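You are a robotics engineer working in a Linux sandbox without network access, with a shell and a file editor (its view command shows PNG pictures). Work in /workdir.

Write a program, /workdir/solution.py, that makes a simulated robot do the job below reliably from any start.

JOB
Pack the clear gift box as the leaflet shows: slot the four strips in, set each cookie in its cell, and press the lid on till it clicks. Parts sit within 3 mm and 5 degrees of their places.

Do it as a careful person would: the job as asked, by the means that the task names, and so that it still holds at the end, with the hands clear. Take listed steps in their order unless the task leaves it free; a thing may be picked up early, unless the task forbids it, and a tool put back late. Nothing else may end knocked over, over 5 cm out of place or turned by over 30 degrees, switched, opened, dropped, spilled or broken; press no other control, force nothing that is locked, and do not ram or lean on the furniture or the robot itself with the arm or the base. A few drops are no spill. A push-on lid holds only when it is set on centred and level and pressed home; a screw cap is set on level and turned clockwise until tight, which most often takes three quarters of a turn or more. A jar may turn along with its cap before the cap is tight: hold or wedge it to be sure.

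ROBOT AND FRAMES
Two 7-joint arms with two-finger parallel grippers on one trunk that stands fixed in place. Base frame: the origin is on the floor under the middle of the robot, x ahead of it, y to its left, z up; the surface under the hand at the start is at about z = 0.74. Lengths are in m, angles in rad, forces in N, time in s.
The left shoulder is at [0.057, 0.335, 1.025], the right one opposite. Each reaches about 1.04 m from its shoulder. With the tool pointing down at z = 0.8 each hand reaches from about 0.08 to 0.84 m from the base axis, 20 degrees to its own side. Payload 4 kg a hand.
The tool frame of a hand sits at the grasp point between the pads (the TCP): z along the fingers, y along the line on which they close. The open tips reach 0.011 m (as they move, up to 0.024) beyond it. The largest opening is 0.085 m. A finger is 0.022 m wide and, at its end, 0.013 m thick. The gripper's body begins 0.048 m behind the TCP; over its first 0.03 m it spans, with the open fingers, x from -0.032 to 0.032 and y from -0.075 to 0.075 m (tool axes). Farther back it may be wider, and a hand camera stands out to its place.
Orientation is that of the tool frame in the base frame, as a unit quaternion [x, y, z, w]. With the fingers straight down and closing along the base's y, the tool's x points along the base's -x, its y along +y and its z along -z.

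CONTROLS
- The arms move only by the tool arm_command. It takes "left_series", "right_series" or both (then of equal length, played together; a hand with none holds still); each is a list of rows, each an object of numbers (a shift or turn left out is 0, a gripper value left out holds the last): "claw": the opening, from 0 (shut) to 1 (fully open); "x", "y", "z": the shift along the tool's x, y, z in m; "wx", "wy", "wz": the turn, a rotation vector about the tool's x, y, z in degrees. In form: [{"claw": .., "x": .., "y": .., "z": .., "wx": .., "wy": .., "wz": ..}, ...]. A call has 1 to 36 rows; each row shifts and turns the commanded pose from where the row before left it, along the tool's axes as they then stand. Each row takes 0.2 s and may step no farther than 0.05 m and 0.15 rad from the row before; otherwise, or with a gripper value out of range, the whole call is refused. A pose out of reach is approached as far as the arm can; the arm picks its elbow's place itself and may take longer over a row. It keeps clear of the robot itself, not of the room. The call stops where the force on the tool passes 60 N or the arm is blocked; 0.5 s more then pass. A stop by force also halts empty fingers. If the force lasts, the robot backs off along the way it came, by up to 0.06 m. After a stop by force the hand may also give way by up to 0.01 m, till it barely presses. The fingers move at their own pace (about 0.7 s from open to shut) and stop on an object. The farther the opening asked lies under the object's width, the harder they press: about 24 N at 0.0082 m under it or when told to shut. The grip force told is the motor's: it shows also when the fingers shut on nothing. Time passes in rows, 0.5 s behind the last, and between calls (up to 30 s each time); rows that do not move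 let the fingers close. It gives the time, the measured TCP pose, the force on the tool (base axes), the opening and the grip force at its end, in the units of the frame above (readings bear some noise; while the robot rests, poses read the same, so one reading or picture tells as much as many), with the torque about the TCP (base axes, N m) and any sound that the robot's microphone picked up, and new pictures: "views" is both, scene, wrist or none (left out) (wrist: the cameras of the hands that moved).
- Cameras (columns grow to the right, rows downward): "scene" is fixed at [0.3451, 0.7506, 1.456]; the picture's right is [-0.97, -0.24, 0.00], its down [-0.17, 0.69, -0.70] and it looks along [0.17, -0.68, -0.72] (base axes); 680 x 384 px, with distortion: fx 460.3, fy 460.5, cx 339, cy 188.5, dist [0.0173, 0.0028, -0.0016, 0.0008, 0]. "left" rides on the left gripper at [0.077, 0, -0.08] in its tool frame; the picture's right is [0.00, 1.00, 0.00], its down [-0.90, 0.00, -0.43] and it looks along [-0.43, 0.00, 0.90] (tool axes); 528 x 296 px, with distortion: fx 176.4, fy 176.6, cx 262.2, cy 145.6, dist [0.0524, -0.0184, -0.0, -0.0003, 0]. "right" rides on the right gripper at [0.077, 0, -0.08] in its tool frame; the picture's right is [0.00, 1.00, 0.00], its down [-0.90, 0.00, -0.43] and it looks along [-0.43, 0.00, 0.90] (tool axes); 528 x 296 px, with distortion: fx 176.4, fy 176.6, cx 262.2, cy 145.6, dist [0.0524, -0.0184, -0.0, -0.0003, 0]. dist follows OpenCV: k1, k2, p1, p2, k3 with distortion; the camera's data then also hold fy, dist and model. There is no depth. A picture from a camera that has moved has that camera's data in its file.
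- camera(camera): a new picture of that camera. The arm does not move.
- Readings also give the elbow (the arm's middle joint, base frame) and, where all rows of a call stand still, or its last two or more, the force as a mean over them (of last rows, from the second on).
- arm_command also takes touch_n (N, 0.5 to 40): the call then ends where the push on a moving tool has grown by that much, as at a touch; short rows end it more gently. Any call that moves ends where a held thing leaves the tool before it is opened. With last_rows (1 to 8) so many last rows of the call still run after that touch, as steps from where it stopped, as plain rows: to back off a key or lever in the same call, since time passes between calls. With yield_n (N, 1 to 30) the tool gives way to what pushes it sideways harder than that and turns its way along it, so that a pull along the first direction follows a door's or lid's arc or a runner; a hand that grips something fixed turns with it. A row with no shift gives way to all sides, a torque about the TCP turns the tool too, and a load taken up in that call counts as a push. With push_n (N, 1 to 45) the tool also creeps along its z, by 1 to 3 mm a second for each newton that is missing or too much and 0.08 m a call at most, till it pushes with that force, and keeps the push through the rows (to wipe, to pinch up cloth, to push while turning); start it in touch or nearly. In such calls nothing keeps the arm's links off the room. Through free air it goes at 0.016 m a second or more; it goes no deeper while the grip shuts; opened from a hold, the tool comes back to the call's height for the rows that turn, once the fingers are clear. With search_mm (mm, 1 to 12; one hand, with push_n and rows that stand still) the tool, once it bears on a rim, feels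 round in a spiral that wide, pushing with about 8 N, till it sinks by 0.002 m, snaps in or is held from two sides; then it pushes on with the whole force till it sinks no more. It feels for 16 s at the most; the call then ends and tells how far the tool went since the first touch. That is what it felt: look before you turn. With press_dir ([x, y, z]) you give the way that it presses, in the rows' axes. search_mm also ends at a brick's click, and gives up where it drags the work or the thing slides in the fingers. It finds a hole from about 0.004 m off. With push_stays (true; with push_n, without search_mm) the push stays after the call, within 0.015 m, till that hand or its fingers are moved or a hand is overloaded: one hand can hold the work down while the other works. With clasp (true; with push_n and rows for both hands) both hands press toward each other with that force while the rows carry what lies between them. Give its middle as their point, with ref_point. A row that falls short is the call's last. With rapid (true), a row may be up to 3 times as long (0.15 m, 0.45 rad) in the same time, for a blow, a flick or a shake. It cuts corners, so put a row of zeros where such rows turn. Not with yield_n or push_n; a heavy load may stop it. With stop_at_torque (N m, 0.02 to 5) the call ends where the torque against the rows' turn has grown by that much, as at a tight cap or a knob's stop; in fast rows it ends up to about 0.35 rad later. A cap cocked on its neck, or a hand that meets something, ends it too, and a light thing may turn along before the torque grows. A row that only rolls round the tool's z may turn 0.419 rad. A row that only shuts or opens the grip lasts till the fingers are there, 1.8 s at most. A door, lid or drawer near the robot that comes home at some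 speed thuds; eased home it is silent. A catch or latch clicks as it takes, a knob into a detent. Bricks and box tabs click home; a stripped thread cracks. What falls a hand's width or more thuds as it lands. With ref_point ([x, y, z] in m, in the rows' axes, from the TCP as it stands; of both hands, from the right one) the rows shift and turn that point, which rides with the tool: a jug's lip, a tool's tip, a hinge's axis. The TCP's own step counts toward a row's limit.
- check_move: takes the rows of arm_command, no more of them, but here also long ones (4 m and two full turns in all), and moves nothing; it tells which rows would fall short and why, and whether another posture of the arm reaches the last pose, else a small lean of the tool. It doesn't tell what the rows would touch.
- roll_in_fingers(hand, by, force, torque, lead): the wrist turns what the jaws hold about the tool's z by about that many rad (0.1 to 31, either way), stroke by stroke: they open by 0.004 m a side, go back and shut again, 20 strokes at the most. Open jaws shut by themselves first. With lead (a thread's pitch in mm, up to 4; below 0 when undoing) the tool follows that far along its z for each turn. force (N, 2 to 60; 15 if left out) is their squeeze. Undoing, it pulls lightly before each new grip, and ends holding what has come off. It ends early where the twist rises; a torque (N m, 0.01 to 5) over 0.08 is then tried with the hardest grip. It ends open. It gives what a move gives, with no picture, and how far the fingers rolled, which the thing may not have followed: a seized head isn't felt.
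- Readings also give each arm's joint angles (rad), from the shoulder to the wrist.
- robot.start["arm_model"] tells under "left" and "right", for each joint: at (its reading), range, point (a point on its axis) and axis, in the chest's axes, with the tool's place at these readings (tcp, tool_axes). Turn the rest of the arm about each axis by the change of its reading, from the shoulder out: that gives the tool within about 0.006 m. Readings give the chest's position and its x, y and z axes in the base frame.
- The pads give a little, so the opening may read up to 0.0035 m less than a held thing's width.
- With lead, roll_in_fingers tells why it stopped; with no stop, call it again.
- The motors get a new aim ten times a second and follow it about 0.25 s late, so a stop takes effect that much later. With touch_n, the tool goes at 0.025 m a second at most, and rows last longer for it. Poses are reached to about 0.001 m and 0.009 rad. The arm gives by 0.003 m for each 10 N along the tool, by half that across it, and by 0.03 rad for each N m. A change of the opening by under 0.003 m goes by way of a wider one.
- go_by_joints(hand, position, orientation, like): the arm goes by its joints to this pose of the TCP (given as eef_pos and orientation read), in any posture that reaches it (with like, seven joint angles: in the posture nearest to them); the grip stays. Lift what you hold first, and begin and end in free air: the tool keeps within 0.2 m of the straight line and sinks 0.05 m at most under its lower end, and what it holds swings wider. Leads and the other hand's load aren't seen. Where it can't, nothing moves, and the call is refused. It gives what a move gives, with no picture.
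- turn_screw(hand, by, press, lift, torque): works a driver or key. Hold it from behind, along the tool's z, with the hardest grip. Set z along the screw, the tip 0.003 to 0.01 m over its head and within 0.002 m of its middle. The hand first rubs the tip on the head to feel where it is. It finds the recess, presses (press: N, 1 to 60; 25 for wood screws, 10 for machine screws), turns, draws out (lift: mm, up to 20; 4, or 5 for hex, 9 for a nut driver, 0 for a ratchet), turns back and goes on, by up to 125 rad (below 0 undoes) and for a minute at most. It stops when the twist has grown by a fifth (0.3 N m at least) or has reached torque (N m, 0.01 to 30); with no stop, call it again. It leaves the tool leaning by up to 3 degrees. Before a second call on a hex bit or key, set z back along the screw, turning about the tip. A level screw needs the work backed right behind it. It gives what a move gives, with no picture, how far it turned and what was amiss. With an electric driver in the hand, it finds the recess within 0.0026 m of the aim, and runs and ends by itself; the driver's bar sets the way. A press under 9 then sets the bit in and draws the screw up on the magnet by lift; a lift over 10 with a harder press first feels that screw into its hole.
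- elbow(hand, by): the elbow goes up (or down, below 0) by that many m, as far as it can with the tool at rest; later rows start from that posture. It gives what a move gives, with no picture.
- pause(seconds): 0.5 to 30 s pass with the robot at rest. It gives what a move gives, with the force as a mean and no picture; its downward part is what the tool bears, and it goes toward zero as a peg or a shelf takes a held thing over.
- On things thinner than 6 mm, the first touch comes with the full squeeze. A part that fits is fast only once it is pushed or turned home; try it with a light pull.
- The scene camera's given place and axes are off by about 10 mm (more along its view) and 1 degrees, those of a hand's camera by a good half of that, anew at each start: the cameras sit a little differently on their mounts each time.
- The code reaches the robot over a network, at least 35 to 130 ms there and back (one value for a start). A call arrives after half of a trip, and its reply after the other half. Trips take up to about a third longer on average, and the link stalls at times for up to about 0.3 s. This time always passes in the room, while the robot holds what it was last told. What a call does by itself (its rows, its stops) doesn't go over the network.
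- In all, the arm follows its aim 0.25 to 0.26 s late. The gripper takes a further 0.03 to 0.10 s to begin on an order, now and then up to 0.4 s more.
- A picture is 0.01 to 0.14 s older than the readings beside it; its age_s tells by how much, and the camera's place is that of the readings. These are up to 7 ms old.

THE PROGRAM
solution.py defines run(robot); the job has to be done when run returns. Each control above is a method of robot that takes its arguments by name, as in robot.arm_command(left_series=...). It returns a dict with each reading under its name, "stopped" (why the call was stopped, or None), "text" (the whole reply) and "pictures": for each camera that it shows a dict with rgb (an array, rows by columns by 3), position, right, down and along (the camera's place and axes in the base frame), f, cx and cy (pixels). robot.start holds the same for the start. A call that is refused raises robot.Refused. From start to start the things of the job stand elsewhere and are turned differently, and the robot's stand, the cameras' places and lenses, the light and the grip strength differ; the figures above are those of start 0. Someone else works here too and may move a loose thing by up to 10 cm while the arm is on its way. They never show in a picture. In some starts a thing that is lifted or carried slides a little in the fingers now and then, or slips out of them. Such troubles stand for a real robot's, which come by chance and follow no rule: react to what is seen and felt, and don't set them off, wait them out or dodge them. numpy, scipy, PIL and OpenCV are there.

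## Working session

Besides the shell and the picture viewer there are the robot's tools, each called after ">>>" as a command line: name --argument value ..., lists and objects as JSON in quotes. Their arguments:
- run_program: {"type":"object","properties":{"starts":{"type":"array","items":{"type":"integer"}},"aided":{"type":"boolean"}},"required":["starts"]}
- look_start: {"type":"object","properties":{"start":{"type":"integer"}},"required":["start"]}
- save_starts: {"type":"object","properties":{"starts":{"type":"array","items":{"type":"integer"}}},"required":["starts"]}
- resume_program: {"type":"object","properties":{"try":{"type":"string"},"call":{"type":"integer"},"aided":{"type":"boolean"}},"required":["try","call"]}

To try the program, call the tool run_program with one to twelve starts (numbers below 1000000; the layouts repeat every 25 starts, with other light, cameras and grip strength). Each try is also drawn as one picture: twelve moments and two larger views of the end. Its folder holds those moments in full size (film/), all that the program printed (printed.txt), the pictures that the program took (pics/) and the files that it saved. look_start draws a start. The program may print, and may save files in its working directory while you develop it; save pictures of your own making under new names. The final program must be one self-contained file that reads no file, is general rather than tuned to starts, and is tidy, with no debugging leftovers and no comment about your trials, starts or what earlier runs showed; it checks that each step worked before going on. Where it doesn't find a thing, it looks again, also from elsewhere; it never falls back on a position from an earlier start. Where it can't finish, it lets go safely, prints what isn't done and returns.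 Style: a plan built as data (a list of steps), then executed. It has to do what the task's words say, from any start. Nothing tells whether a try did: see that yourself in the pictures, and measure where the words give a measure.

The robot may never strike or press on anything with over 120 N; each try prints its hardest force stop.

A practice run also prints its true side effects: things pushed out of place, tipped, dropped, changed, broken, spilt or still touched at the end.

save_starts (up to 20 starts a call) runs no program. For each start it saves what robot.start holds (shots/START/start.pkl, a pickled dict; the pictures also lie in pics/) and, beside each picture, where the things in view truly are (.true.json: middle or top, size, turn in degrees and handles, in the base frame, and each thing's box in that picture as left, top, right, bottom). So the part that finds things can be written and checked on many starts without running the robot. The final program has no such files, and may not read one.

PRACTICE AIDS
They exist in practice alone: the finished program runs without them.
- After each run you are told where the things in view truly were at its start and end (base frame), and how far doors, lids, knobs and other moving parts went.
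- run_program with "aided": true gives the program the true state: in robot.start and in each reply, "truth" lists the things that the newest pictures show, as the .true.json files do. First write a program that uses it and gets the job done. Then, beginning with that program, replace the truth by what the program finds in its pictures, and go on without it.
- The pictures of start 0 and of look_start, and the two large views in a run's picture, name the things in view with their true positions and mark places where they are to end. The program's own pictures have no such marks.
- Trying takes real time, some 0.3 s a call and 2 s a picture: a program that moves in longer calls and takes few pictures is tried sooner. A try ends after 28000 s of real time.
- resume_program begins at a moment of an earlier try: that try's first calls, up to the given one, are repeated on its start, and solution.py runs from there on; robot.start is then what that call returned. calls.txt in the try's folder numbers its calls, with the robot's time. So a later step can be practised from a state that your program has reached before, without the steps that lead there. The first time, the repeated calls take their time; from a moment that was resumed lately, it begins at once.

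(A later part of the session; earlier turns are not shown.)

```bash
cd /workdir/dev; cat src/a_core.py src/b_box.py
```

```text
"""Pack the clear gift box: slot in four strips, set nine cookies, press on the lid.

A pose is [x, y, z, yaw, pitch, roll] in metres and radians.  For a hand, zero angles mean fingers
straight down with the camera behind them (toward -x); positive pitch points the fingers forward.
"""
from dataclasses import dataclass
from itertools import cycle, product
from typing import Callable

import cv2
import numpy as np
from scipy.ndimage import map_coordinates
from scipy.optimize import least_squares
from scipy.spatial.transform import Rotation

MM = 0.001
DEG = np.pi / 180
QUARTER = np.pi / 2
TABLE = 0.74

# The robot.
TOOL_AXES = np.diag([-1.0, 1.0, -1.0])
CAMERA_PLACE = np.array([-77, 0, 80]) * MM
CAMERA_TILT = 25.5 * DEG
CAMERA_AXES = np.array([[0, np.cos(CAMERA_TILT), np.sin(CAMERA_TILT)],
                        [1, 0, 0],
                        [0, np.sin(CAMERA_TILT), -np.cos(CAMERA_TILT)]])
SHOULDER = np.array([0.06, 0.335, 1.025])
ARM_REACH = (0.255, 0.722)
WRIST_TO_TCP = 0.3095
WRIST_TURN = (5 * DEG, 285 * DEG)
POSTURE = [-0.4, 0.55, -0.7, 1.4, 0.35, 1.4, 1.1]
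WIDEST = 85 * MM
TRAVEL = TABLE + 95 * MM
HOVER = TABLE + 66 * MM


class Setback(Exception):
    """A step did not come off and has to be begun afresh."""


# ---------------------------------------------------------------- poses

def pose_of(x=0.0, y=0.0, z=0.0, yaw=0.0, pitch=0.0, roll=0.0):
    return np.array([x, y, z, yaw, pitch, roll], float)


def axes_of(pose):
    return Rotation.from_euler("ZYX", pose[3:6] * [1, -1, 1]).as_matrix()


def nearest_angle(angle, near, period=2 * np.pi):
    return angle + period * np.round((near - angle) / period)


def pose_from(place, axes, near_yaw=0.0):
    yaw, pitch, roll = Rotation.from_matrix(axes).as_euler("ZYX")
    return np.r_[place, nearest_angle(yaw, near_yaw), -pitch, roll]


def carry(pose, points):
    """Points given in a body's frame, in the frame in which its pose is given."""
    return pose[:3] + np.asarray(points) @ axes_of(pose).T


def local(pose, points):
    return (np.asarray(points) - pose[:3]) @ axes_of(pose)


def compose(first, second):
    return pose_from(carry(first, second[:3]), axes_of(first) @ axes_of(second), first[3] + second[3])


def inverse(pose):
    return pose_from(local(pose, np.zeros(3)), axes_of(pose).T, -pose[3])


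def at_height(pose, z):
    return np.r_[pose[:2], z, pose[3:]]


def levelled(pose):
    return pose_of(*pose[:4])


def apart(first, second):
    return float(np.hypot(*(first[:2] - second[:2])))


def block(*spans):
    """The corners of a block from its spans in x, y and z."""
    return np.array(list(product(*spans)), float)


def lathe(*profile):
    """The corners of a round body from its radii and heights in millimetres."""
    turns = np.linspace(0, 2 * np.pi, 36, endpoint=False)
    return np.array([(radius * np.cos(turn), radius * np.sin(turn), z) for radius, z in profile for turn in turns]) * MM


def fingertip(opening):
    """How far the fingertips reach beyond the TCP at an opening."""
    return np.sqrt((57 * MM) ** 2 - (opening / 2 - 6.5 * MM) ** 2) - 32.9 * MM


# ---------------------------------------------------------------- pictures

class View:
    """A picture of a hand's camera, and the geometry that ties it to the room."""

    def __init__(self, picture, tool, opening, mount):
        self.rgb = cv2.GaussianBlur(np.float32(picture["rgb"]), (0, 0), 0.6)
        self.focal = np.array([picture["f"], picture.get("fy", picture["f"])])
        self.middle = np.array([picture["cx"], picture["cy"]])
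        self.distortion = np.array(picture.get("dist", np.zeros(5)))
        self.tool, self.opening = tool, opening
        self.remount(mount)
        self.clear = self.beside_fingers()

    def remount(self, mount):
        """Place the camera; mount is its shift and turn from the nominal seat on the hand."""
        self.mount = mount
        self.eye = carry(self.tool, CAMERA_PLACE + mount[:3])
        self.axes = axes_of(self.tool) @ Rotation.from_rotvec(mount[3:]).as_matrix() @ CAMERA_AXES

    def slopes(self, points):
        seen = (points - self.eye) @ self.axes
        return seen[..., :2] / np.maximum(seen[..., 2:], 1e-3)

    def pixels(self, points):
        x, y = np.moveaxis(np.clip(self.slopes(points), -1.8, 1.8), -1, 0)
        k1, k2, p1, p2, k3 = self.distortion
        r2 = np.minimum(x * x + y * y, 3.3)
        gain = 1 + r2 * (k1 + r2 * (k2 + r2 * k3))
        bent = [x * gain + 2 * p1 * x * y + p2 * (r2 + 2 * x * x),
                y * gain + 2 * p2 * x * y + p1 * (r2 + 2 * y * y)]
        return np.stack(bent, -1) * self.focal + self.middle

    def beside_fingers(self):
        """A mask of the pixels that the hand's own fingers leave free."""
        mask = np.ones(self.rgb.shape[:2], np.float32)
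        inner, tip = self.opening / 2, -fingertip(self.opening)
        parts = [((-12, 12), (0, 14), (0, 40)), ((-14, 14), (1, 19), (36, 62)), ((-13, 13), (10, 33), (45, 62)),
                 ((-18, 18), (1 - 0.4 * inner / MM, 24), (62, 85)), ((-11, 11), (24, 62), (63, 85))]
        for part, side in product(parts, (1, -1)):
            corners = (block(*part) * MM + [0, inner, tip]) * [1, side, 1]
            hull = cv2.convexHull(np.int32(np.round(self.pixels(carry(self.tool, corners)))))
            cv2.fillConvexPoly(mask, hull, 0)
        mask[:2] = mask[-2:] = mask[:, :2] = mask[:, -2:] = 0
        return mask

    def colours(self, pixels):
        """The colours at pixels, and whether each lies in the free part of the picture."""
        where = [pixels[..., 1], pixels[..., 0]]
        rgb = [map_coordinates(self.rgb[..., k], where, order=1, mode="nearest") for k in range(3)]
        return np.stack(rgb, -1), map_coordinates(self.clear, where, order=0) > 0.5

    def chart(self, pose, half, step):
        """The picture laid on the x-y plane of a pose: colours, free mask and the grid's points."""
        ticks = np.arange(-round(half / step), round(half / step) + 1) * step
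        x, y = np.meshgrid(ticks, ticks, indexing="ij")
        points = carry(pose, np.dstack([x, y, 0 * x]))
        pixels = np.float32(self.pixels(points))
        rgb = cv2.remap(self.rgb, pixels, None, cv2.INTER_LINEAR, borderMode=cv2.BORDER_REPLICATE)
        return rgb, cv2.remap(self.clear, pixels, None, cv2.INTER_NEAREST) > 0.5, points


@dataclass
class Shape:
    """A convex thing: its corners, how its edge stands out, and which of its outline is usable."""
    corners: np.ndarray
    contrast: Callable
    usable: Callable = None


def outline(view, shape, pose):
    """Points of the body along its outline in a view, their pixels and outward normals."""
    slopes = view.slopes(carry(pose, shape.corners))
    ring = cv2.convexHull(np.float32(slopes), returnPoints=False).ravel()
    ring = np.r_[ring, ring[0]]
    run = np.r_[0, np.cumsum(np.linalg.norm(np.diff(slopes[ring], axis=0), axis=1))] * view.focal[0]
    stations = np.linspace(0, run[-1], int(np.clip(run[-1] / 2, 24, 400)), endpoint=False) + 0.5
    points, ahead = (np.stack([np.interp(at, run, axis) for axis in shape.corners[ring].T], -1)
                     for at in (stations, stations + 0.1))
    pixels = view.pixels(carry(pose, points))
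    along = view.pixels(carry(pose, ahead)) - pixels
    normals = along[:, ::-1] * [1, -1] / (np.linalg.norm(along, axis=1, keepdims=True) + 1e-12)
    keep = view.colours(pixels)[1]
    if shape.usable:
        keep &= shape.usable(points, local(pose, view.eye))
    return points[keep], pixels[keep], normals[keep]


def find_edges(view, shape, pose, reach):
    """Search up to reach pixels across the expected outline for the thing's edge."""
    points, pixels, normals = outline(view, shape, pose)
    steps = np.arange(-reach - 1, reach + 1.1, 0.25)
    colours, free = view.colours(pixels[:, None] + steps[:, None] * normals[:, None])
    strength = shape.contrast(colours[:, :-8], colours[:, 8:]) * (free[:, :-8] & free[:, 8:])
    steps, best = steps[4:-4], strength.argmax(1)
    peak = strength.max(1, keepdims=True)
    weights = np.maximum(strength - 0.6 * peak, 0) * (abs(steps - steps[best, None]) < 2) + 1e-12
    edges = pixels + (weights @ steps / weights.sum(1))[:, None] * normals
    found = (peak[:, 0] > 1) & (best > 0) & (best < len(steps) - 1)
    return points[found], edges[found], normals[found], len(points)


def fit(views, shapes, guess, spread, reaches=(8, 4, 2.5)):
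    """Fit a pose to the edges of a thing's shapes; gives it and the share of their outline that agrees.

    spread says how far the pose may be from the guess, in the thing's own axes (0: not at all).
    With six more numbers in it, the views' camera mount is fitted as well.
    """
    spread = np.array(spread, float)
    loose, mount, pairs = spread > 0, views[0].mount, list(product(views, shapes))

    def pose_at(scaled):
        change = np.zeros(len(spread))
        change[loose] = scaled * spread[loose]
        if len(change) > 6:
            for view in views:
                view.remount(mount + change[6:])
        return compose(guess, change[:6])

    def misses(scaled):
        pose = pose_at(scaled)
        return np.concatenate([((view.pixels(carry(pose, points)) - edges) * normals).sum(1)
                               for (view, _), (points, edges, normals, _) in zip(pairs, seen)])

    scaled = np.zeros(loose.sum())
    for reach in reaches:
        seen = [find_edges(view, shape, pose_at(scaled), reach) for view, shape in pairs]
        scaled = least_squares(lambda s: np.r_[misses(s), 0.3 * s], scaled, f_scale=0.5,
                               loss="soft_l1" if reach > 4 else "cauchy").x
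    expected = max(sum(item[3] for item in seen), 20)
    return pose_at(scaled), (abs(misses(scaled)) < 1).sum() / expected


# ---------------------------------------------------------------- hands

def row_between(before, after):
    shift = local(before, after[:3]) @ TOOL_AXES
    turn = Rotation.from_matrix(axes_of(before).T @ axes_of(after)).as_rotvec() @ TOOL_AXES
    return dict(zip(("x", "y", "z", "wx", "wy", "wz"), np.r_[shift, turn / DEG].tolist()))


def subdivide(corners, step):
    """The poses along straight lines through some corners, a row apart."""
    poses = [corners[0]]
    for corner in corners[1:]:
        change = corner - poses[-1]
        count = max(np.linalg.norm(change[:3]) / step, np.hypot(change[3], np.hypot(*change[4:])) / 0.131, 1e-9)
        poses += list(np.linspace(poses[-1], corner, int(np.ceil(count)) + 1)[1:])
    return poses


@dataclass
class Load:
    """What a hand carries, its pose in the hand, and the hand's pose for setting it back."""
    name: str
    width: float
    held: np.ndarray
    source: np.ndarray


class Hand:
    """One arm: its readings, its moves and its camera."""

    def __init__(self, robot, name):
        self.robot, self.name = robot, name
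        self.side = 1 if name == "left" else -1
        self.shoulder = SHOULDER * [1, self.side, 1]
        self.mount = np.zeros(6)
        self.level = 0.0
        self.biases = []
        self.load = None
        self.read(robot.start)
        self.aim = self.pose.copy()

    def read(self, reply):
        place = np.array(reply[self.name + "_eef_pos"]) - [0, 0, self.level]
        axes = Rotation.from_quat(reply[self.name + "_orientation"]).as_matrix() @ TOOL_AXES
        self.pose = pose_from(place, axes, self.bearing(place) + self.side * np.mean(WRIST_TURN))
        self.opening = reply[self.name + "_grip_width"]
        self.force = np.array(reply[self.name + "_wrist_force"])  # DEV
        self.stopped = reply["stopped"]
        self.heard = reply.get("heard") or ""

    def bearing(self, place):
        return np.arctan2(*(place[:2] - self.shoulder[:2])[::-1])

    def turn(self, pose):
        """How far the wrist is turned from the end of its range toward the other end."""
        return self.side * (pose[3] - self.bearing(pose))

    def overreach(self, pose):
        """How much too far from the shoulder the wrist is at a pose; below 0, how much too near."""
        distance = np.linalg.norm(carry(pose, [0, 0, WRIST_TO_TCP]) - self.shoulder)
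        return distance - np.clip(distance, *ARM_REACH)

    def reaches(self, pose):
        return not self.overreach(pose) and WRIST_TURN[0] <= self.turn(pose) <= WRIST_TURN[1]

    def leaning(self, pose):
        """A pose with the hand leant over as far as the reach demands, up to ten degrees."""
        away = self.bearing(pose) - pose[3]
        for _ in range(50):
            pose = pose + np.sign(self.overreach(pose)) * 0.2 * DEG * pose_of(pitch=np.cos(away), roll=np.sin(away))
        return pose

    def within_reach(self, pose):
        """A pose shifted level, toward the shoulder or away from it, as far as the reach demands."""
        away = self.bearing(carry(pose, [0, 0, WRIST_TO_TCP]))
        while self.overreach(pose):
            pose = pose - np.sign(self.overreach(pose)) * MM * pose_of(np.cos(away), np.sin(away))
        return pose

    def yaws(self, place, yaw, period):
        """The yaws alike to one, by a period, that the wrist can take at a place; nearest first."""
        alike = nearest_angle(yaw, self.pose[3], period) + period * np.arange(-48, 49)
        turns = self.side * (alike - self.bearing(place))
        alike = alike[(turns >= WRIST_TURN[0]) & (turns <= WRIST_TURN[1])]
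        return sorted(alike, key=lambda angle: abs(angle - self.pose[3]))

    def facing(self, pose):
        """The pose of a thing whose two ends are alike, turned as suits the wrist best."""
        return compose(pose, pose_of(yaw=self.yaws(pose, pose[3], np.pi)[0] - pose[3]))

    def viewpoint(self, spot, height, yaw, pitch=0.0, roll=0.0):
        """The pose with the camera at a height over a spot, or as near to it as the reach allows."""
        pose = pose_of(*spot[:2], TABLE + height, yaw, pitch, roll)
        return self.within_reach(np.r_[carry(pose, -CAMERA_PLACE), pose[3:]])

    def command(self, rows, **options):
        self.read(self.robot.arm_command(**{self.name + "_series": rows}, **options))

    def move(self, *targets, opening=None, step=0.04, **options):
        """Go through poses in straight lines, easing out at the end; True unless the arm was stopped."""
        poses = subdivide([self.aim, *targets], step)
        poses[1:-1] = [self.within_reach(pose) if pose[2] > TRAVEL - 6 * MM else pose for pose in poses[1:-1]]
        poses = subdivide(poses, 1.2 * step)
        last = poses[-1] - poses[-2]
        tail = min(3 * MM / (np.linalg.norm(last[:3]) + 1e-9), 0.5)
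        poses[-1:] = np.linspace(poses[-1] - tail * last, poses[-1], 7)
        rows = [row_between(before, after) for before, after in zip(poses, poses[1:])]
        if opening is not None:
            rows[0]["claw"] = float(opening / WIDEST)
        for first in range(0, len(rows), 36):
            self.command(rows[first:first + 36], **options)
            if self.stopped:
                break
        self.follow(np.array(poses) if "push_n" not in options else self.pose[None])
        return not self.stopped

    def follow(self, path):
        """Keep track of the pose that the arm aims at, from which the next rows will count."""
        if self.stopped and "row's line" in self.stopped:
            path = np.linspace(path[:-1], path[1:], 30).reshape(-1, 6)
            self.aim = path[np.linalg.norm(path[:, :3] - self.pose[:3], axis=1).argmin()]
        elif self.stopped or np.linalg.norm((self.pose - path[-1])[:3]) > 8 * MM:
            self.aim = self.pose.copy()
        else:
            self.aim = path[-1] + (self.pose - path[-1]) * [0.4, 0.4, 0.4, 0.12, 0.12, 0.12]

    def go(self, *targets, **options):
        for way in (targets, targets[-1:]):
            if not self.move(*way, **options):
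                raise Setback(f"the {self.name} arm was stopped: {self.stopped}")
            if np.linalg.norm((self.pose - targets[-1])[:3]) < 4 * MM:
                return
            print("DEV short", np.round((self.pose - targets[-1])[:3] * 1000, 1))
        raise Setback(f"the {self.name} arm fell short")

    def travel(self, target, **options):
        """Go to a pose by way of the height at which the fingers clear everything."""
        stops = [at_height(self.aim, TRAVEL)] if self.aim[2] < TRAVEL - 5 * MM else []
        stops += [at_height(target, TRAVEL)] if target[2] < TRAVEL - 5 * MM else []
        self.go(*map(self.leaning, stops), target, **options)

    def rise(self):
        if self.aim[2] < TRAVEL - 5 * MM:
            self.go(self.leaning(at_height(self.aim, TRAVEL)), step=0.02)

    def lower(self, pose, z, touch, step=1.5 * MM):
        """Go down over a pose to a height, stopping at a touch; gives how far above it the hand ends."""
        if not self.move(at_height(pose, z), step=step, touch_n=touch) and "row's line" not in self.stopped:
            raise Setback(f"the {self.name} arm was stopped: {self.stopped}")
        return self.pose[2] - z

    def grip(self, opening):
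        self.command([{"claw": float(opening / WIDEST)}])

    def holds(self):
        return self.load is not None and abs(self.opening - self.load.width) < min(self.load.width / 2, 5 * MM)

    def check_load(self):
        if not self.holds():
            raise Setback(f"the {self.load.name} is not between the fingers")

    def close_on(self, name, pose, width):
        self.grip(0)
        print("DEV grip", name, f(compose(inverse(self.aim), pose)), self.opening, self.force)
        self.load = Load(name, width, compose(inverse(self.aim), pose), self.aim.copy())
        self.check_load()

    def take(self, name, pose, width, grasp):
        """Come down on a thing at a pose, close the fingers on it and lift it."""
        if self.lower(grasp, grasp[2], touch=3, step=4 * MM) > 5 * MM:
            raise Setback(f"the fingers met something beside the {name}")
        self.close_on(name, pose, width)
        self.rise()

    def drag(self, top, way, opening, turn, **options):
        """Lay the fingertips on a thing's top and slide it along a way, with the hand at a turn to that way."""
        yaw = self.yaws(top, np.arctan2(way[1], way[0]) + turn, np.pi)[0]
        start = pose_of(*top[:2], top[2] + fingertip(opening), yaw)
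        self.travel(self.leaning(at_height(start, max(start[2] + 12 * MM, HOVER))), opening=opening)
        start = self.leaning(start)
        gap = self.lower(start, start[2] - 7 * MM, touch=2, step=MM) - 7 * MM
        print("DEV slide", f(np.r_[way[:2], np.zeros(4)])[:2], round(gap * 1000, 1), self.stopped is not None)
        if self.stopped and gap < 5 * MM:
            pressed = self.aim - pose_of(z=0.8 * MM)
            self.move(pressed, pressed + pose_of(*way[:2]), step=MM, **options)
            print("DEV slid", f(self.pose - pressed), self.force, self.stopped)
        self.go(self.aim + pose_of(z=6 * MM), step=2 * MM)

    def release(self, opening):
        self.load = None
        self.grip(opening)
        self.rise()

    def put_back(self):
        """Set the load down where it was taken from."""
        source = self.load.source
        for _ in range(3):
            self.travel(self.leaning(at_height(source, source[2] + 30 * MM)))
            if self.lower(source, source[2] - 2 * MM, touch=4, step=3 * MM) < 9 * MM:
                break
        self.release(self.opening + 12 * MM)

    def back_off(self):
        """After a setback: get clear, with open fingers unless they still carry their load."""
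        if not self.holds():
            self.release(min(self.opening + 10 * MM, WIDEST))
        self.rise()

    def look(self):
        picture = self.robot.camera(camera=self.name)["pictures"][self.name]
        given = np.array([picture["right"], picture["down"], picture["along"]]).T
        tool = pose_from(self.pose[:3], given @ CAMERA_AXES.T, self.pose[3])
        self.biases.append(picture["position"] - carry(tool, CAMERA_PLACE) - [0, 0, self.level])
        tool[:3] += (self.biases[-1] - np.mean(self.biases, axis=0)) / 2
        return View(picture, tool, self.opening, self.mount)

    def look_down(self, spot, height, opening=WIDEST):
        """A view from straight above a spot, with the least turn of the wrist that gets there."""
        poses = [self.viewpoint(spot, height, yaw, pitch * DEG)
                 for pitch in (-10, -20, -30) for yaw in self.yaws(spot, self.pose[3], 15 * DEG)]
        poses = [pose for pose in poses if self.reaches(pose)]
        self.travel(min(poses, key=lambda pose: round(apart(carry(pose, CAMERA_PLACE), spot), 3)),
                    opening=None if self.load else opening)
        return self.look()

    def take_posture(self):
        pose = pose_of(0.52, self.side * 0.33, 1.0, self.side * QUARTER, -15 * DEG)
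        turned = Rotation.from_matrix(axes_of(pose) @ TOOL_AXES).as_quat()
        self.read(self.robot.go_by_joints(hand=self.name, position=pose[:3].tolist(),
                                          orientation=turned.tolist(), like=POSTURE))
        self.aim = self.pose.copy()

    def park(self):
        pose = pose_of(0.36, self.side * 0.49 + 0.03, 1.0, self.side * QUARTER)
        if apart(self.pose, pose) > 0.02:
            self.travel(pose)


# ---------------------------------------------------------------- the box

FLOOR = TABLE + 4 * MM
FLOOR_HALF = 77.2 * MM
RIM = TABLE + 36 * MM
GROOVE = 26.6 * MM
CELL = 53.3 * MM


def floor_edge(points, eye):
    """The floor's edge shows between the ribs, and only from inside its wall."""
    size = abs(points[:, :2])
    along = size.min(1)
    facing = (np.sign(points[:, :2]) * eye[:2])[np.arange(len(points)), size.argmax(1)]
    return (abs(along - GROOVE) > 13 * MM) & (along < 69 * MM) & (facing < 64 * MM)


def white_on_table(inside, outside):
    return (inside - outside)[..., 0] / 14 * (outside[..., 1] > 0.3 * inside[..., 1]) * (inside[..., 2] > 0.7 * inside[..., 0])


BOX = Shape(block((-FLOOR_HALF, FLOOR_HALF), (-FLOOR_HALF, FLOOR_HALF), (0,)), white_on_table, floor_edge)


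def along_line(chart, offset, step):
    """At each point of a chart, its mean along a line that passes at an offset in x or in y."""
    length, axis = round(0.14 / step), abs(offset[:2]).argmax()
    return cv2.blur(np.roll(chart, -round(offset[axis] / step), axis), (length, 2) if axis == 0 else (2, length))


def spot_box(view, around, near_yaw, strips, half=0.3):
    """The pose at which a square of the floor's size is whiter than all round it, and red at its strips."""
    step, best = 2.5 * MM, (0.0, None)
    margin = round((FLOOR_HALF + 13 * MM) / step)
    for yaw in near_yaw + np.arange(-45, 45, 3) * DEG:
        rgb, free, points = view.chart(pose_of(*around[:2], FLOOR, yaw), half, step)
        white, sides = np.log(rgb.min(2) + 20), []
        for axis, sign in product((0, 1), (1, -1)):
            rise = np.clip(np.roll(white, sign * 8, axis) - white, -0.3, 0.3) * free
            sides.append(along_line(rise, sign * margin * step * np.eye(2)[axis], step))
        score = np.maximum(np.min(sides, 0) + np.mean(sides, 0), 0)
        if strips:
            rgb, free, _ = view.chart(pose_of(*around[:2], FLOOR + 18 * MM, yaw), half, step)
            red = np.clip(redness(rgb), 0, 0.25) * free
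            score += len(strips) * np.min([along_line(red, strip.corners.mean(0), step) for strip in strips], 0)
        score = score[margin:-margin, margin:-margin]
        index = np.unravel_index(score.argmax(), score.shape)
        if score[index] > best[0]:
            best = score[index], pose_of(*points[margin:, margin:][index], yaw)
    if best[1] is None:
        return None
    pose, agreement = fit([view], [BOX, *strips], best[1], [0.01, 0.01, 0.01, 0.1, 0, 0])
    print("DEV spot", round(best[0], 2), round(agreement, 2))
    return at_height(pose, FLOOR) if agreement > 0.6 else None


def in_box(box, places, margin=10 * MM):
    return abs(local(box, places)[..., :2]).max(-1) < FLOOR_HALF + margin


def fit_box(view, guess, strips):
    """The box's pose by its floor, with the strips that are in it as a guide; None if they disagree."""
    fits = [fit([view], [BOX, *strips], guess, [0.01, 0.01, 0, 0.1, 0, 0], reaches) for reaches in ((8, 4, 2.5), (30, 15, 6, 2.5))]
    pose, agreement = max(fits, key=lambda item: item[1])
    pose = fit([view], [BOX], pose, [0.003, 0.003, 0, 0.02, 0, 0], (2.5,))[0]
    print("DEV box", np.round((pose - guess)[:4] * 1000, 1), *[round(item[1], 2) for item in fits], round(agreement, 2))
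    return pose if agreement > 0.7 else None


def calibrate(hand, box):
    """Find how the camera sits on the hand from views of the box's floor; gives the box's true pose."""
    views = []
    for turn, height, pitch, roll in [(20, 0.21, 5, 0), (60, 0.17, -22, 0), (100, 0.17, 0, 22),
                                      (130, 0.25, 5, 0), (160, 0.17, -10, -22), (200, 0.17, 8, 0),
                                      (240, 0.21, -22, 0)]:
        yaw = hand.bearing(box) + hand.side * turn * DEG
        spot = carry(pose_of(*box[:3], yaw), [-0.015 - 0.001 * max(pitch + 22, 0), 0, 0])
        hand.travel(hand.viewpoint(spot, height, yaw, pitch * DEG, roll * DEG))
        views.append(hand.look())
    box, agreement = fit(views, [BOX], box, [0.02, 0.02, 0.002, 0.1, 0, 0] + [0.01] * 3 + [0.015] * 3,
                         reaches=(45, 30, 18, 9, 4, 2.5))
    print("DEV calib", hand.name, (box * 1000).round(1), (views[0].mount * 1000).round(1), round(agreement, 2))
    if agreement < 0.85:
        raise Setback("the views of the box disagree")
    hand.mount = views[0].mount
    hand.level += box[2] - FLOOR
    hand.pose[2] -= box[2] - FLOOR
    hand.aim[2] -= box[2] - FLOOR
    return at_height(box, FLOOR)
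```

```bash
cd /workdir/dev; cat src/c_strips.py src/d_cookies.py src/e_lid.py
```

```text
# ---------------------------------------------------------------- strips

STRIP_HALF = 77 * MM
STRIP_WIDTH = 3 * MM
STRIP_HEIGHT = 24 * MM
RACK_TOP = TABLE + 32 * MM
STRIP_TOP = FLOOR + STRIP_HEIGHT
STRIP_HELD = pose_of(z=-9 * MM)
STRIP_OPENING = 20 * MM


def crimson(rgb):
    return rgb[..., 0] - 2 * rgb[..., 1] + rgb[..., 2]


def redness(rgb):
    return crimson(rgb) / (rgb.sum(-1) + 30)


def red_on_other(inside, outside):
    return (crimson(inside) - crimson(outside)) / 9 * (redness(inside) > 0.08)


def pink_on_other(inside, outside):
    return (crimson(inside) - crimson(outside)) / 4 * (redness(inside) > 0)


def top_edge(points, eye):
    return points[:, 2] > STRIP_HEIGHT - 0.1 * MM


def top_and_ends(points, eye):
    """At a grazing angle a strip's side mirrors its surroundings, which hides its lower edge."""
    return (points[:, 2] > -0.1 * MM) | (abs(points[:, 1]) < 1.4 * MM)


STRIP = Shape(block((-STRIP_HALF, STRIP_HALF), (-1.5 * MM, 1.5 * MM), (-STRIP_HEIGHT, 0)), red_on_other, top_and_ends)


def groove(turn, side):
    """Where the middle of a strip's top belongs in the box."""
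    return compose(pose_of(yaw=turn), pose_of(0, side * GROOVE, STRIP_HEIGHT))


def slotted(turn, side):
    """A strip as a part of the box; its top edge shows even through the lid."""
    return Shape(carry(groove(turn, side), STRIP.corners), pink_on_other, top_edge)


def red_bars(view, around, half=0.2):
    """Rough poses of the straight red things of a strip's length that show in a view, even where they cross."""
    rgb, free, _ = view.chart(pose_of(*around[:2], RACK_TOP - STRIP_HEIGHT / 2), half, MM)
    red = cv2.dilate(np.uint8((redness(rgb) > 0.14) & free) * 255, np.ones((3, 3)))
    middle, found, bars = len(red) // 2, [], []
    for yaw in np.arange(0, 180, 1.5):
        turned = cv2.warpAffine(red, cv2.getRotationMatrix2D((middle, middle), -yaw, 1), red.shape, flags=cv2.INTER_NEAREST)
        lines = cv2.erode(cv2.morphologyEx(turned, cv2.MORPH_CLOSE, np.ones((5, 1))), np.ones((101, 1)), borderValue=0)
        _, _, stats, centres = cv2.connectedComponentsWithStats(lines)
        for (_, _, width, length, area), (y, x) in zip(stats[1:], centres[1:]):
            if 15 < length < 95 and width < 45:
                place = carry(pose_of(*around[:2], RACK_TOP, yaw * DEG), [(x - middle) * MM, (y - middle) * MM, 0])
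                found.append((area, pose_of(*place, yaw * DEG)))
    for _, bar in sorted(found, key=lambda item: -item[0]):
        if all(apart(bar, known) > 15 * MM or abs(np.sin(bar[3] - known[3])) > 0.35 for known in bars):
            bars.append(bar)
    return bars


def standing_strips(view, around):
    """The poses of the strips that stand apart from each other in a view from aslant."""
    rgb, free, points = view.chart(pose_of(*around[:2], RACK_TOP - STRIP_HEIGHT / 2), 0.2, MM)
    red = cv2.morphologyEx(np.uint8((redness(rgb) > 0.2) & free), cv2.MORPH_CLOSE, np.ones((7, 7)))
    _, labels, stats, _ = cv2.connectedComponentsWithStats(red)
    strips = []
    for label in np.flatnonzero(stats[:, cv2.CC_STAT_AREA] > 300):
        spots = points[labels == label][:, :2]
        axes = np.linalg.eigh(np.cov(spots.T))[1]
        low, high = np.percentile(spots @ axes, [0.5, 99.5], axis=0)
        width, length = high - low
        if label and 0.13 < length < 0.19 and width < 0.04:
            strips.append(pose_of(*axes @ (low + high) / 2, RACK_TOP, np.arctan2(axes[1, 1], axes[0, 1])))
    return strips


def notches_up(view, strip):
    """Whether a strip, seen aslant, has its two notches in its upper edge; None if that is unclear."""
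    gaps = []
    for depth in (3 * MM, STRIP_HEIGHT - 3 * MM):
        face = np.sign(local(strip, view.eye)[1]) * (1.5 * MM if depth > STRIP_HEIGHT / 2 else -1.5 * MM)
        along = np.arange(-10, 10.1, 0.5) * MM
        points = [[(side * GROOVE + x, face, -depth) for x in along] for side in (1, -1)]
        red = redness(view.colours(view.pixels(carry(strip, points)))[0])
        gaps.append((np.median(red, 1) - red[:, abs(along) < 4 * MM].min(1)).mean())
    return gaps[0] > gaps[1] if abs(gaps[0] - gaps[1]) > 0.05 else None


# ---------------------------------------------------------------- a fallen strip

SLAB = Shape(block((-STRIP_HALF, STRIP_HALF), (-STRIP_HEIGHT / 2, STRIP_HEIGHT / 2), (-1.5 * MM, 1.5 * MM)), red_on_other)
SLAB_OPENING = 30 * MM
SLAB_DEPTH = fingertip(STRIP_HEIGHT) - 3 * MM
SLAB_GRASPS = np.array([0, 12, -12, 30, -30, 55, -55]) * MM
EXCHANGE = pose_of(0.54, 0.1, 0.88, 240 * DEG, 30 * DEG)


def on_edge(slab, side):
    """The pose of a fallen strip with the edge on one side taken as its top."""
    return compose(slab, pose_of(0, side * STRIP_HEIGHT / 2, roll=-side * QUARTER))


def upright(slab):
    return abs(slab[5]) > 70 * DEG


def is_racked(slab, box):
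    level = abs(slab[2] + STRIP_HEIGHT / 2 - RACK_TOP) < 5 * MM and abs(slab[4]) < 2.5 * DEG
    return level and upright(slab) and not in_box(box, slab[:3], 25 * MM)


def is_slotted(bar, box, strips):
    return any(abs(local(levelled(bar), carry(box, strip.corners))[:, 1]).max() < 8 * MM for strip in strips)


def fallen_strip(views, box, strips):
    """The pose of the face of a strip under the cameras that is neither slotted nor in the rack; None if there is none."""
    def overhead(pose, radius):
        return min(apart(pose, view.eye) for view in views) < radius

    starts = [pose_of(z=-depth, roll=roll * DEG) for depth in (0, 24 * MM) for roll in (-45, 0, 45, 90)]
    bars, best = [], (None, 0.6)
    for view in views:
        bars += [bar for bar in red_bars(view, view.eye) if apart(bar, view.eye) < 0.14 and overhead(bar, 0.08)
                 and not is_slotted(bar, box, strips) and all(apart(bar, known) > 8 * MM for known in bars)]
    for bar in bars:
        fits = [fit(views, [SLAB], bar + start, [0.01, 0.01, 0.01, 0.1, 0.1, 0.5], (10, 5, 2.5)) for start in starts]
        slab, agreement = max(fits, key=lambda item: item[1])
        slab[5] = nearest_angle(slab[5], 0, np.pi)
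        print("DEV bar", f(slab), round(agreement, 2))
        if agreement > best[1] and overhead(slab, 0.06) and not is_racked(slab, box) and not is_slotted(slab, box, strips):
            best = slab, agreement
    return best[0]


def crowding(view, slab, box, strips):
    """For each grasp along a fallen strip, what share of the room for a finger is taken on its right and left."""
    face = pose_of(*slab[:5])
    rgb, _, points = view.chart(face, 70 * MM, 2 * MM)
    (x, y, _), z, spots = local(face, points).transpose(2, 0, 1), points[..., 2], local(box, points)
    flare = 5 * MM + 0.2 * (RIM - z)
    near = in_box(box, points, 2 * MM + flare)
    taken = near & ~in_box(box, points, 2 * MM - flare) & (z < RIM - MM)
    taken |= ~near & (z < STRIP_TOP) & (redness(rgb) > np.where(z < TABLE + 12 * MM, -0.03, 0.18))
    for strip in strips:
        taken |= (abs(spots - strip.corners.mean(0) + [0, 0, 3 * MM]) < np.ptp(strip.corners, axis=0) / 2 + 2 * MM).all(-1)
    return np.array([[taken[(abs(x - along) < 13 * MM) & (abs(y - side * 23 * MM) < 7.5 * MM)].mean()
                      for side in (-1, 1)] for along in SLAB_GRASPS])


# ---------------------------------------------------------------- cookies

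COOKIE_WIDTH = 35 * MM
COOKIE_WAIST = 12.5 * MM
COOKIE_HEIGHT = 26 * MM
COOKIE_FOOT = TABLE + 2 * MM
COOKIE_OPENING = 50 * MM
COOKIE_BOUND = 0.36
SLIDE_OPENING = 12 * MM
PINCH_PITCHES = np.arange(0, -41, -4) * DEG


def yellowness(rgb):
    return ((rgb[..., 0] + rgb[..., 1]) / 2 - rgb[..., 2]) / (rgb.sum(-1) + 30)


def yellow_on_other(inside, outside):
    return (yellowness(inside) - yellowness(outside)) / 0.025


def cream_on_grey(inside, outside):
    return (yellowness(inside) - yellowness(outside)) / 0.003


def dark_on_light(inside, outside):
    return (outside - inside)[..., 1] / 8 * (inside[..., 1] < 0.75 * outside[..., 1])


def light_on_dark(inside, outside):
    return (inside - outside).mean(-1) / 6


def dome(radius, widest=13):
    return lathe((radius, widest), (radius - 0.6, widest + 3), (radius / 2 + 4.5, 21), (7.3, 25), (3, 26))


COOKIES = {"white": Shape(dome(14.7), light_on_dark),
           "yellow": Shape(dome(16.4, 15.5), yellow_on_other),
           "brown": Shape(dome(17.2), dark_on_light)}
BOXED_COOKIES = {**COOKIES, "white": Shape(dome(16.6), cream_on_grey)}


def ring(radius, z, count=24):
    turns = np.linspace(0, 2 * np.pi, count, endpoint=False)
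    return np.c_[radius * np.cos(turns), radius * np.sin(turns), np.full(count, z)]


def kind_of(view, pose):
    """Which cookie stands at a pose, by the colour of its dome and the mark on its top."""
    flank, free = view.colours(view.pixels(carry(pose, ring(10 * MM, 22 * MM))))
    top = view.colours(view.pixels(carry(pose, np.vstack([ring(r * MM, COOKIE_HEIGHT) for r in (0.5, 2, 3.5)]))))[0]
    flank, light = np.median(flank, axis=0), np.median(view.rgb[..., 1])
    mark = top[:, 1] / (flank[1] + 1)
    if free.mean() < 0.8:
        return None
    if yellowness(flank) > 0.19 and redness(flank) < 0.05 and mark.min() < 0.95:
        return "yellow"
    if flank[1] < 0.5 * light and mark.max() > 2:
        return "brown"
    if yellowness(flank) < 0.07 and abs(redness(flank)) < 0.04 and flank[1] > 0.8 * light and mark.min() > 0.85:
        return "white"
    return None


def round_things(view, half):
    """Poses near the point under a camera at which something of a cookie's size stands out."""
    step = 2 * MM
    rgb, free, points = view.chart(pose_of(*view.eye[:2], TABLE + 17 * MM), half, step)
    shade = cv2.GaussianBlur(np.log(rgb + 25), (0, 0), 1)
    steps = []
    for way in ring(1, 0, 16)[:, :2]:
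        inner, edge, outer = (np.roll(shade, np.int32(np.round(-way * radius * MM / step)), (0, 1)) for radius in (11, 17, 23))
        steps.append(np.maximum(np.linalg.norm(inner - outer, axis=2), np.linalg.norm(inner - edge, axis=2)))
    score = cv2.GaussianBlur(np.sort(steps, axis=0)[1:7].mean(0), (0, 0), 1.5) * free
    peaks = (score == cv2.dilate(score, np.ones((13, 13)))) & (score > 0.06)
    peaks &= np.linalg.norm((points - view.eye)[..., :2], axis=2) < half - 24 * MM
    return [pose_of(*point[:2], COOKIE_FOOT) for point in points[peaks]]


def fit_cookie(view, kind, guess):
    """The pose of a cookie of a kind near a guess, and how well it agrees with the view."""
    shape = COOKIES[kind]
    _, pixels, normals = outline(view, shape, guess)
    shifts = block(np.arange(-10.5, 11, 1.5), np.arange(-10.5, 11, 1.5), (0,)) * MM
    pixels = pixels + (view.pixels(guess[:3] + shifts) - view.pixels(guess[:3]))[:, None]
    contrast = shape.contrast(view.colours(pixels - normals)[0], view.colours(pixels + normals)[0])
    scores = np.clip(contrast, -1, 3).sum(1) / max(len(normals), 20)
    if scores.max() < 0.6:
        return guess, 0.0
    pose, agreement = fit([view], [shape], guess + pose_of(*shifts[scores.argmax()]), [0.004, 0.004, 0, 0, 0, 0], (3, 2.5))
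    return pose, agreement * (kind_of(view, pose) == kind)


def spot_cookies(view, kind, box, half):
    """The cookies of a kind that a view shows outside the box: their poses, and how sure each is."""
    fits = [fit_cookie(view, kind, guess) for guess in round_things(view, half) if not in_box(box, guess[:3])]
    return [(pose, agreement) for pose, agreement in fits if agreement > 0.65 and pose[1] < COOKIE_BOUND]


def pinch_point(pitch):
    """Where a cookie's waist lies in the hand: close to the tips, and to their lower corner."""
    return np.array([-9 * MM * np.sin(pitch), 0, 3 * MM - fingertip(COOKIE_WIDTH)])


def pinch_pose(place, yaw, pitch, held=None):
    """The hand's pose that brings a cookie's waist to a place."""
    pose = pose_of(*place[:3], yaw, pitch)
    return np.r_[carry(pose, -(pinch_point(pitch) if held is None else held)), pose[3:]]


def pinch_yaws(hand, place, pitch):
    """The yaws with which a hand at a pitch reaches a cookie on the table, and gets there."""
    def reached(yaw):
        return all(hand.reaches(pinch_pose([*place[:2], TABLE + z], yaw, pitch)) for z in (COOKIE_WAIST, 70 * MM))
    return list(filter(reached, hand.yaws(place, 0.0, 7.5 * DEG)))


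def least_pitch(hand, *places):
    """The smallest pitch with which a hand has a choice of yaws at all of some places."""
    return next((pitch for pitch in PINCH_PITCHES if all(len(pinch_yaws(hand, place, pitch)) > 4 for place in places)), -np.inf)


def clutter(view, cookie, yaw):
    """How many edges there are where the open fingers would come down beside a cookie."""
    rgb, free, _ = view.chart(pose_of(*cookie[:2], TABLE + 10 * MM, yaw), 44 * MM, 2 * MM)
    shade = np.log(rgb + 25)
    edges = np.hypot(*(np.linalg.norm(np.gradient(shade, axis=axis), axis=2) for axis in (0, 1))) * free
    return np.clip(edges[14:31, np.r_[:11, 34:45]] - 0.04, 0, 0.15).mean()


def release_pose(box, seat, yaw, pitch, held):
    """The lowest pose over a cell in which the opening fingers stay clear of strips and walls."""
    pose = pinch_pose(seat, yaw, pitch, held)
    tip = -fingertip(COOKIE_WIDTH)
    fingers = carry(pose, block((-11 * MM, 11 * MM), (-35 * MM, 35 * MM), (tip, tip + 10 * MM)))
    inside = abs(local(box, fingers)[:, :2]).max() < FLOOR_HALF - MM
    return at_height(pose, pose[2] + (STRIP_TOP if inside else RIM) + 2 * MM - fingers[:, 2].min())


# ---------------------------------------------------------------- the lid

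LID_HALF = 84.5 * MM
LID_TOP = TABLE + 12 * MM
LID_HOME = RIM + 3 * MM
LID_HELD = pose_of(z=-29 * MM)
KNOB_WIDTH = 27 * MM


def grey_on_table(inside, outside):
    return (crimson(inside) - crimson(outside)) / 5 * (redness(inside) < 0.06) * (yellowness(outside) < 0.08)


def lid_edge(points, eye):
    return abs(points[:, :2]).min(1) < LID_HALF - 6 * MM


LID = Shape(block((-LID_HALF, LID_HALF), (-LID_HALF, LID_HALF), (-1.5 * MM, 0)), grey_on_table, lid_edge)
KNOB = Shape(lathe((19, 0), (19, 1.5), (13.5, 27.5), (11.5, 29.5)), yellow_on_other)


def turn_lid(view, pose):
    """The lid's pose with the yaw at which its rim stands out best round the knob, and how well."""
    along = np.linspace(-70, 70, 15) * MM
    yaws = np.arange(-45, 45, 1.5) * DEG
    sides = [[carry(pose_of(yaw=yaw + side * QUARTER), np.c_[np.full(15, LID_HALF + across), along, np.zeros(15)])
              for across in (-5 * MM, 5 * MM)] for yaw, side in product(yaws, range(4))]
    colours, free = view.colours(view.pixels(carry(pose, np.array(sides))))
    steps = np.clip(grey_on_table(colours[:, 0], colours[:, 1]), -2, 2) / 2 * free.all(1)
    scores = steps.reshape(len(yaws), -1).mean(1)
    best = (np.roll(scores, 1) + scores + np.roll(scores, -1)).argmax()
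    return compose(pose, pose_of(yaw=yaws[best])), scores[best]


def spot_lid(view, around, box, half=0.25):
    """The pose of the lid on the table, found by its golden knob; None if it is not in view."""
    rgb, free, points = view.chart(pose_of(*around[:2], LID_TOP + 12 * MM), half, 2 * MM)
    gold = (yellowness(rgb) > 0.17) & free & ~in_box(box, points)
    count, labels, stats, _ = cv2.connectedComponentsWithStats(cv2.morphologyEx(np.uint8(gold), cv2.MORPH_CLOSE, np.ones((3, 3))))
    lids = []
    for label in range(1, count):
        if 120 < stats[label, cv2.CC_STAT_AREA] < 700:
            guess = pose_of(*points[labels == label].mean(0)[:2], LID_TOP)
            lids.append(turn_lid(view, fit([view], [KNOB], guess, [0.005, 0.005, 0, 0, 0, 0], (5, 2.5))[0]))
    lid, score = max(lids, key=lambda item: item[1], default=(None, 0))
    return lid if score > 0.5 else None
```

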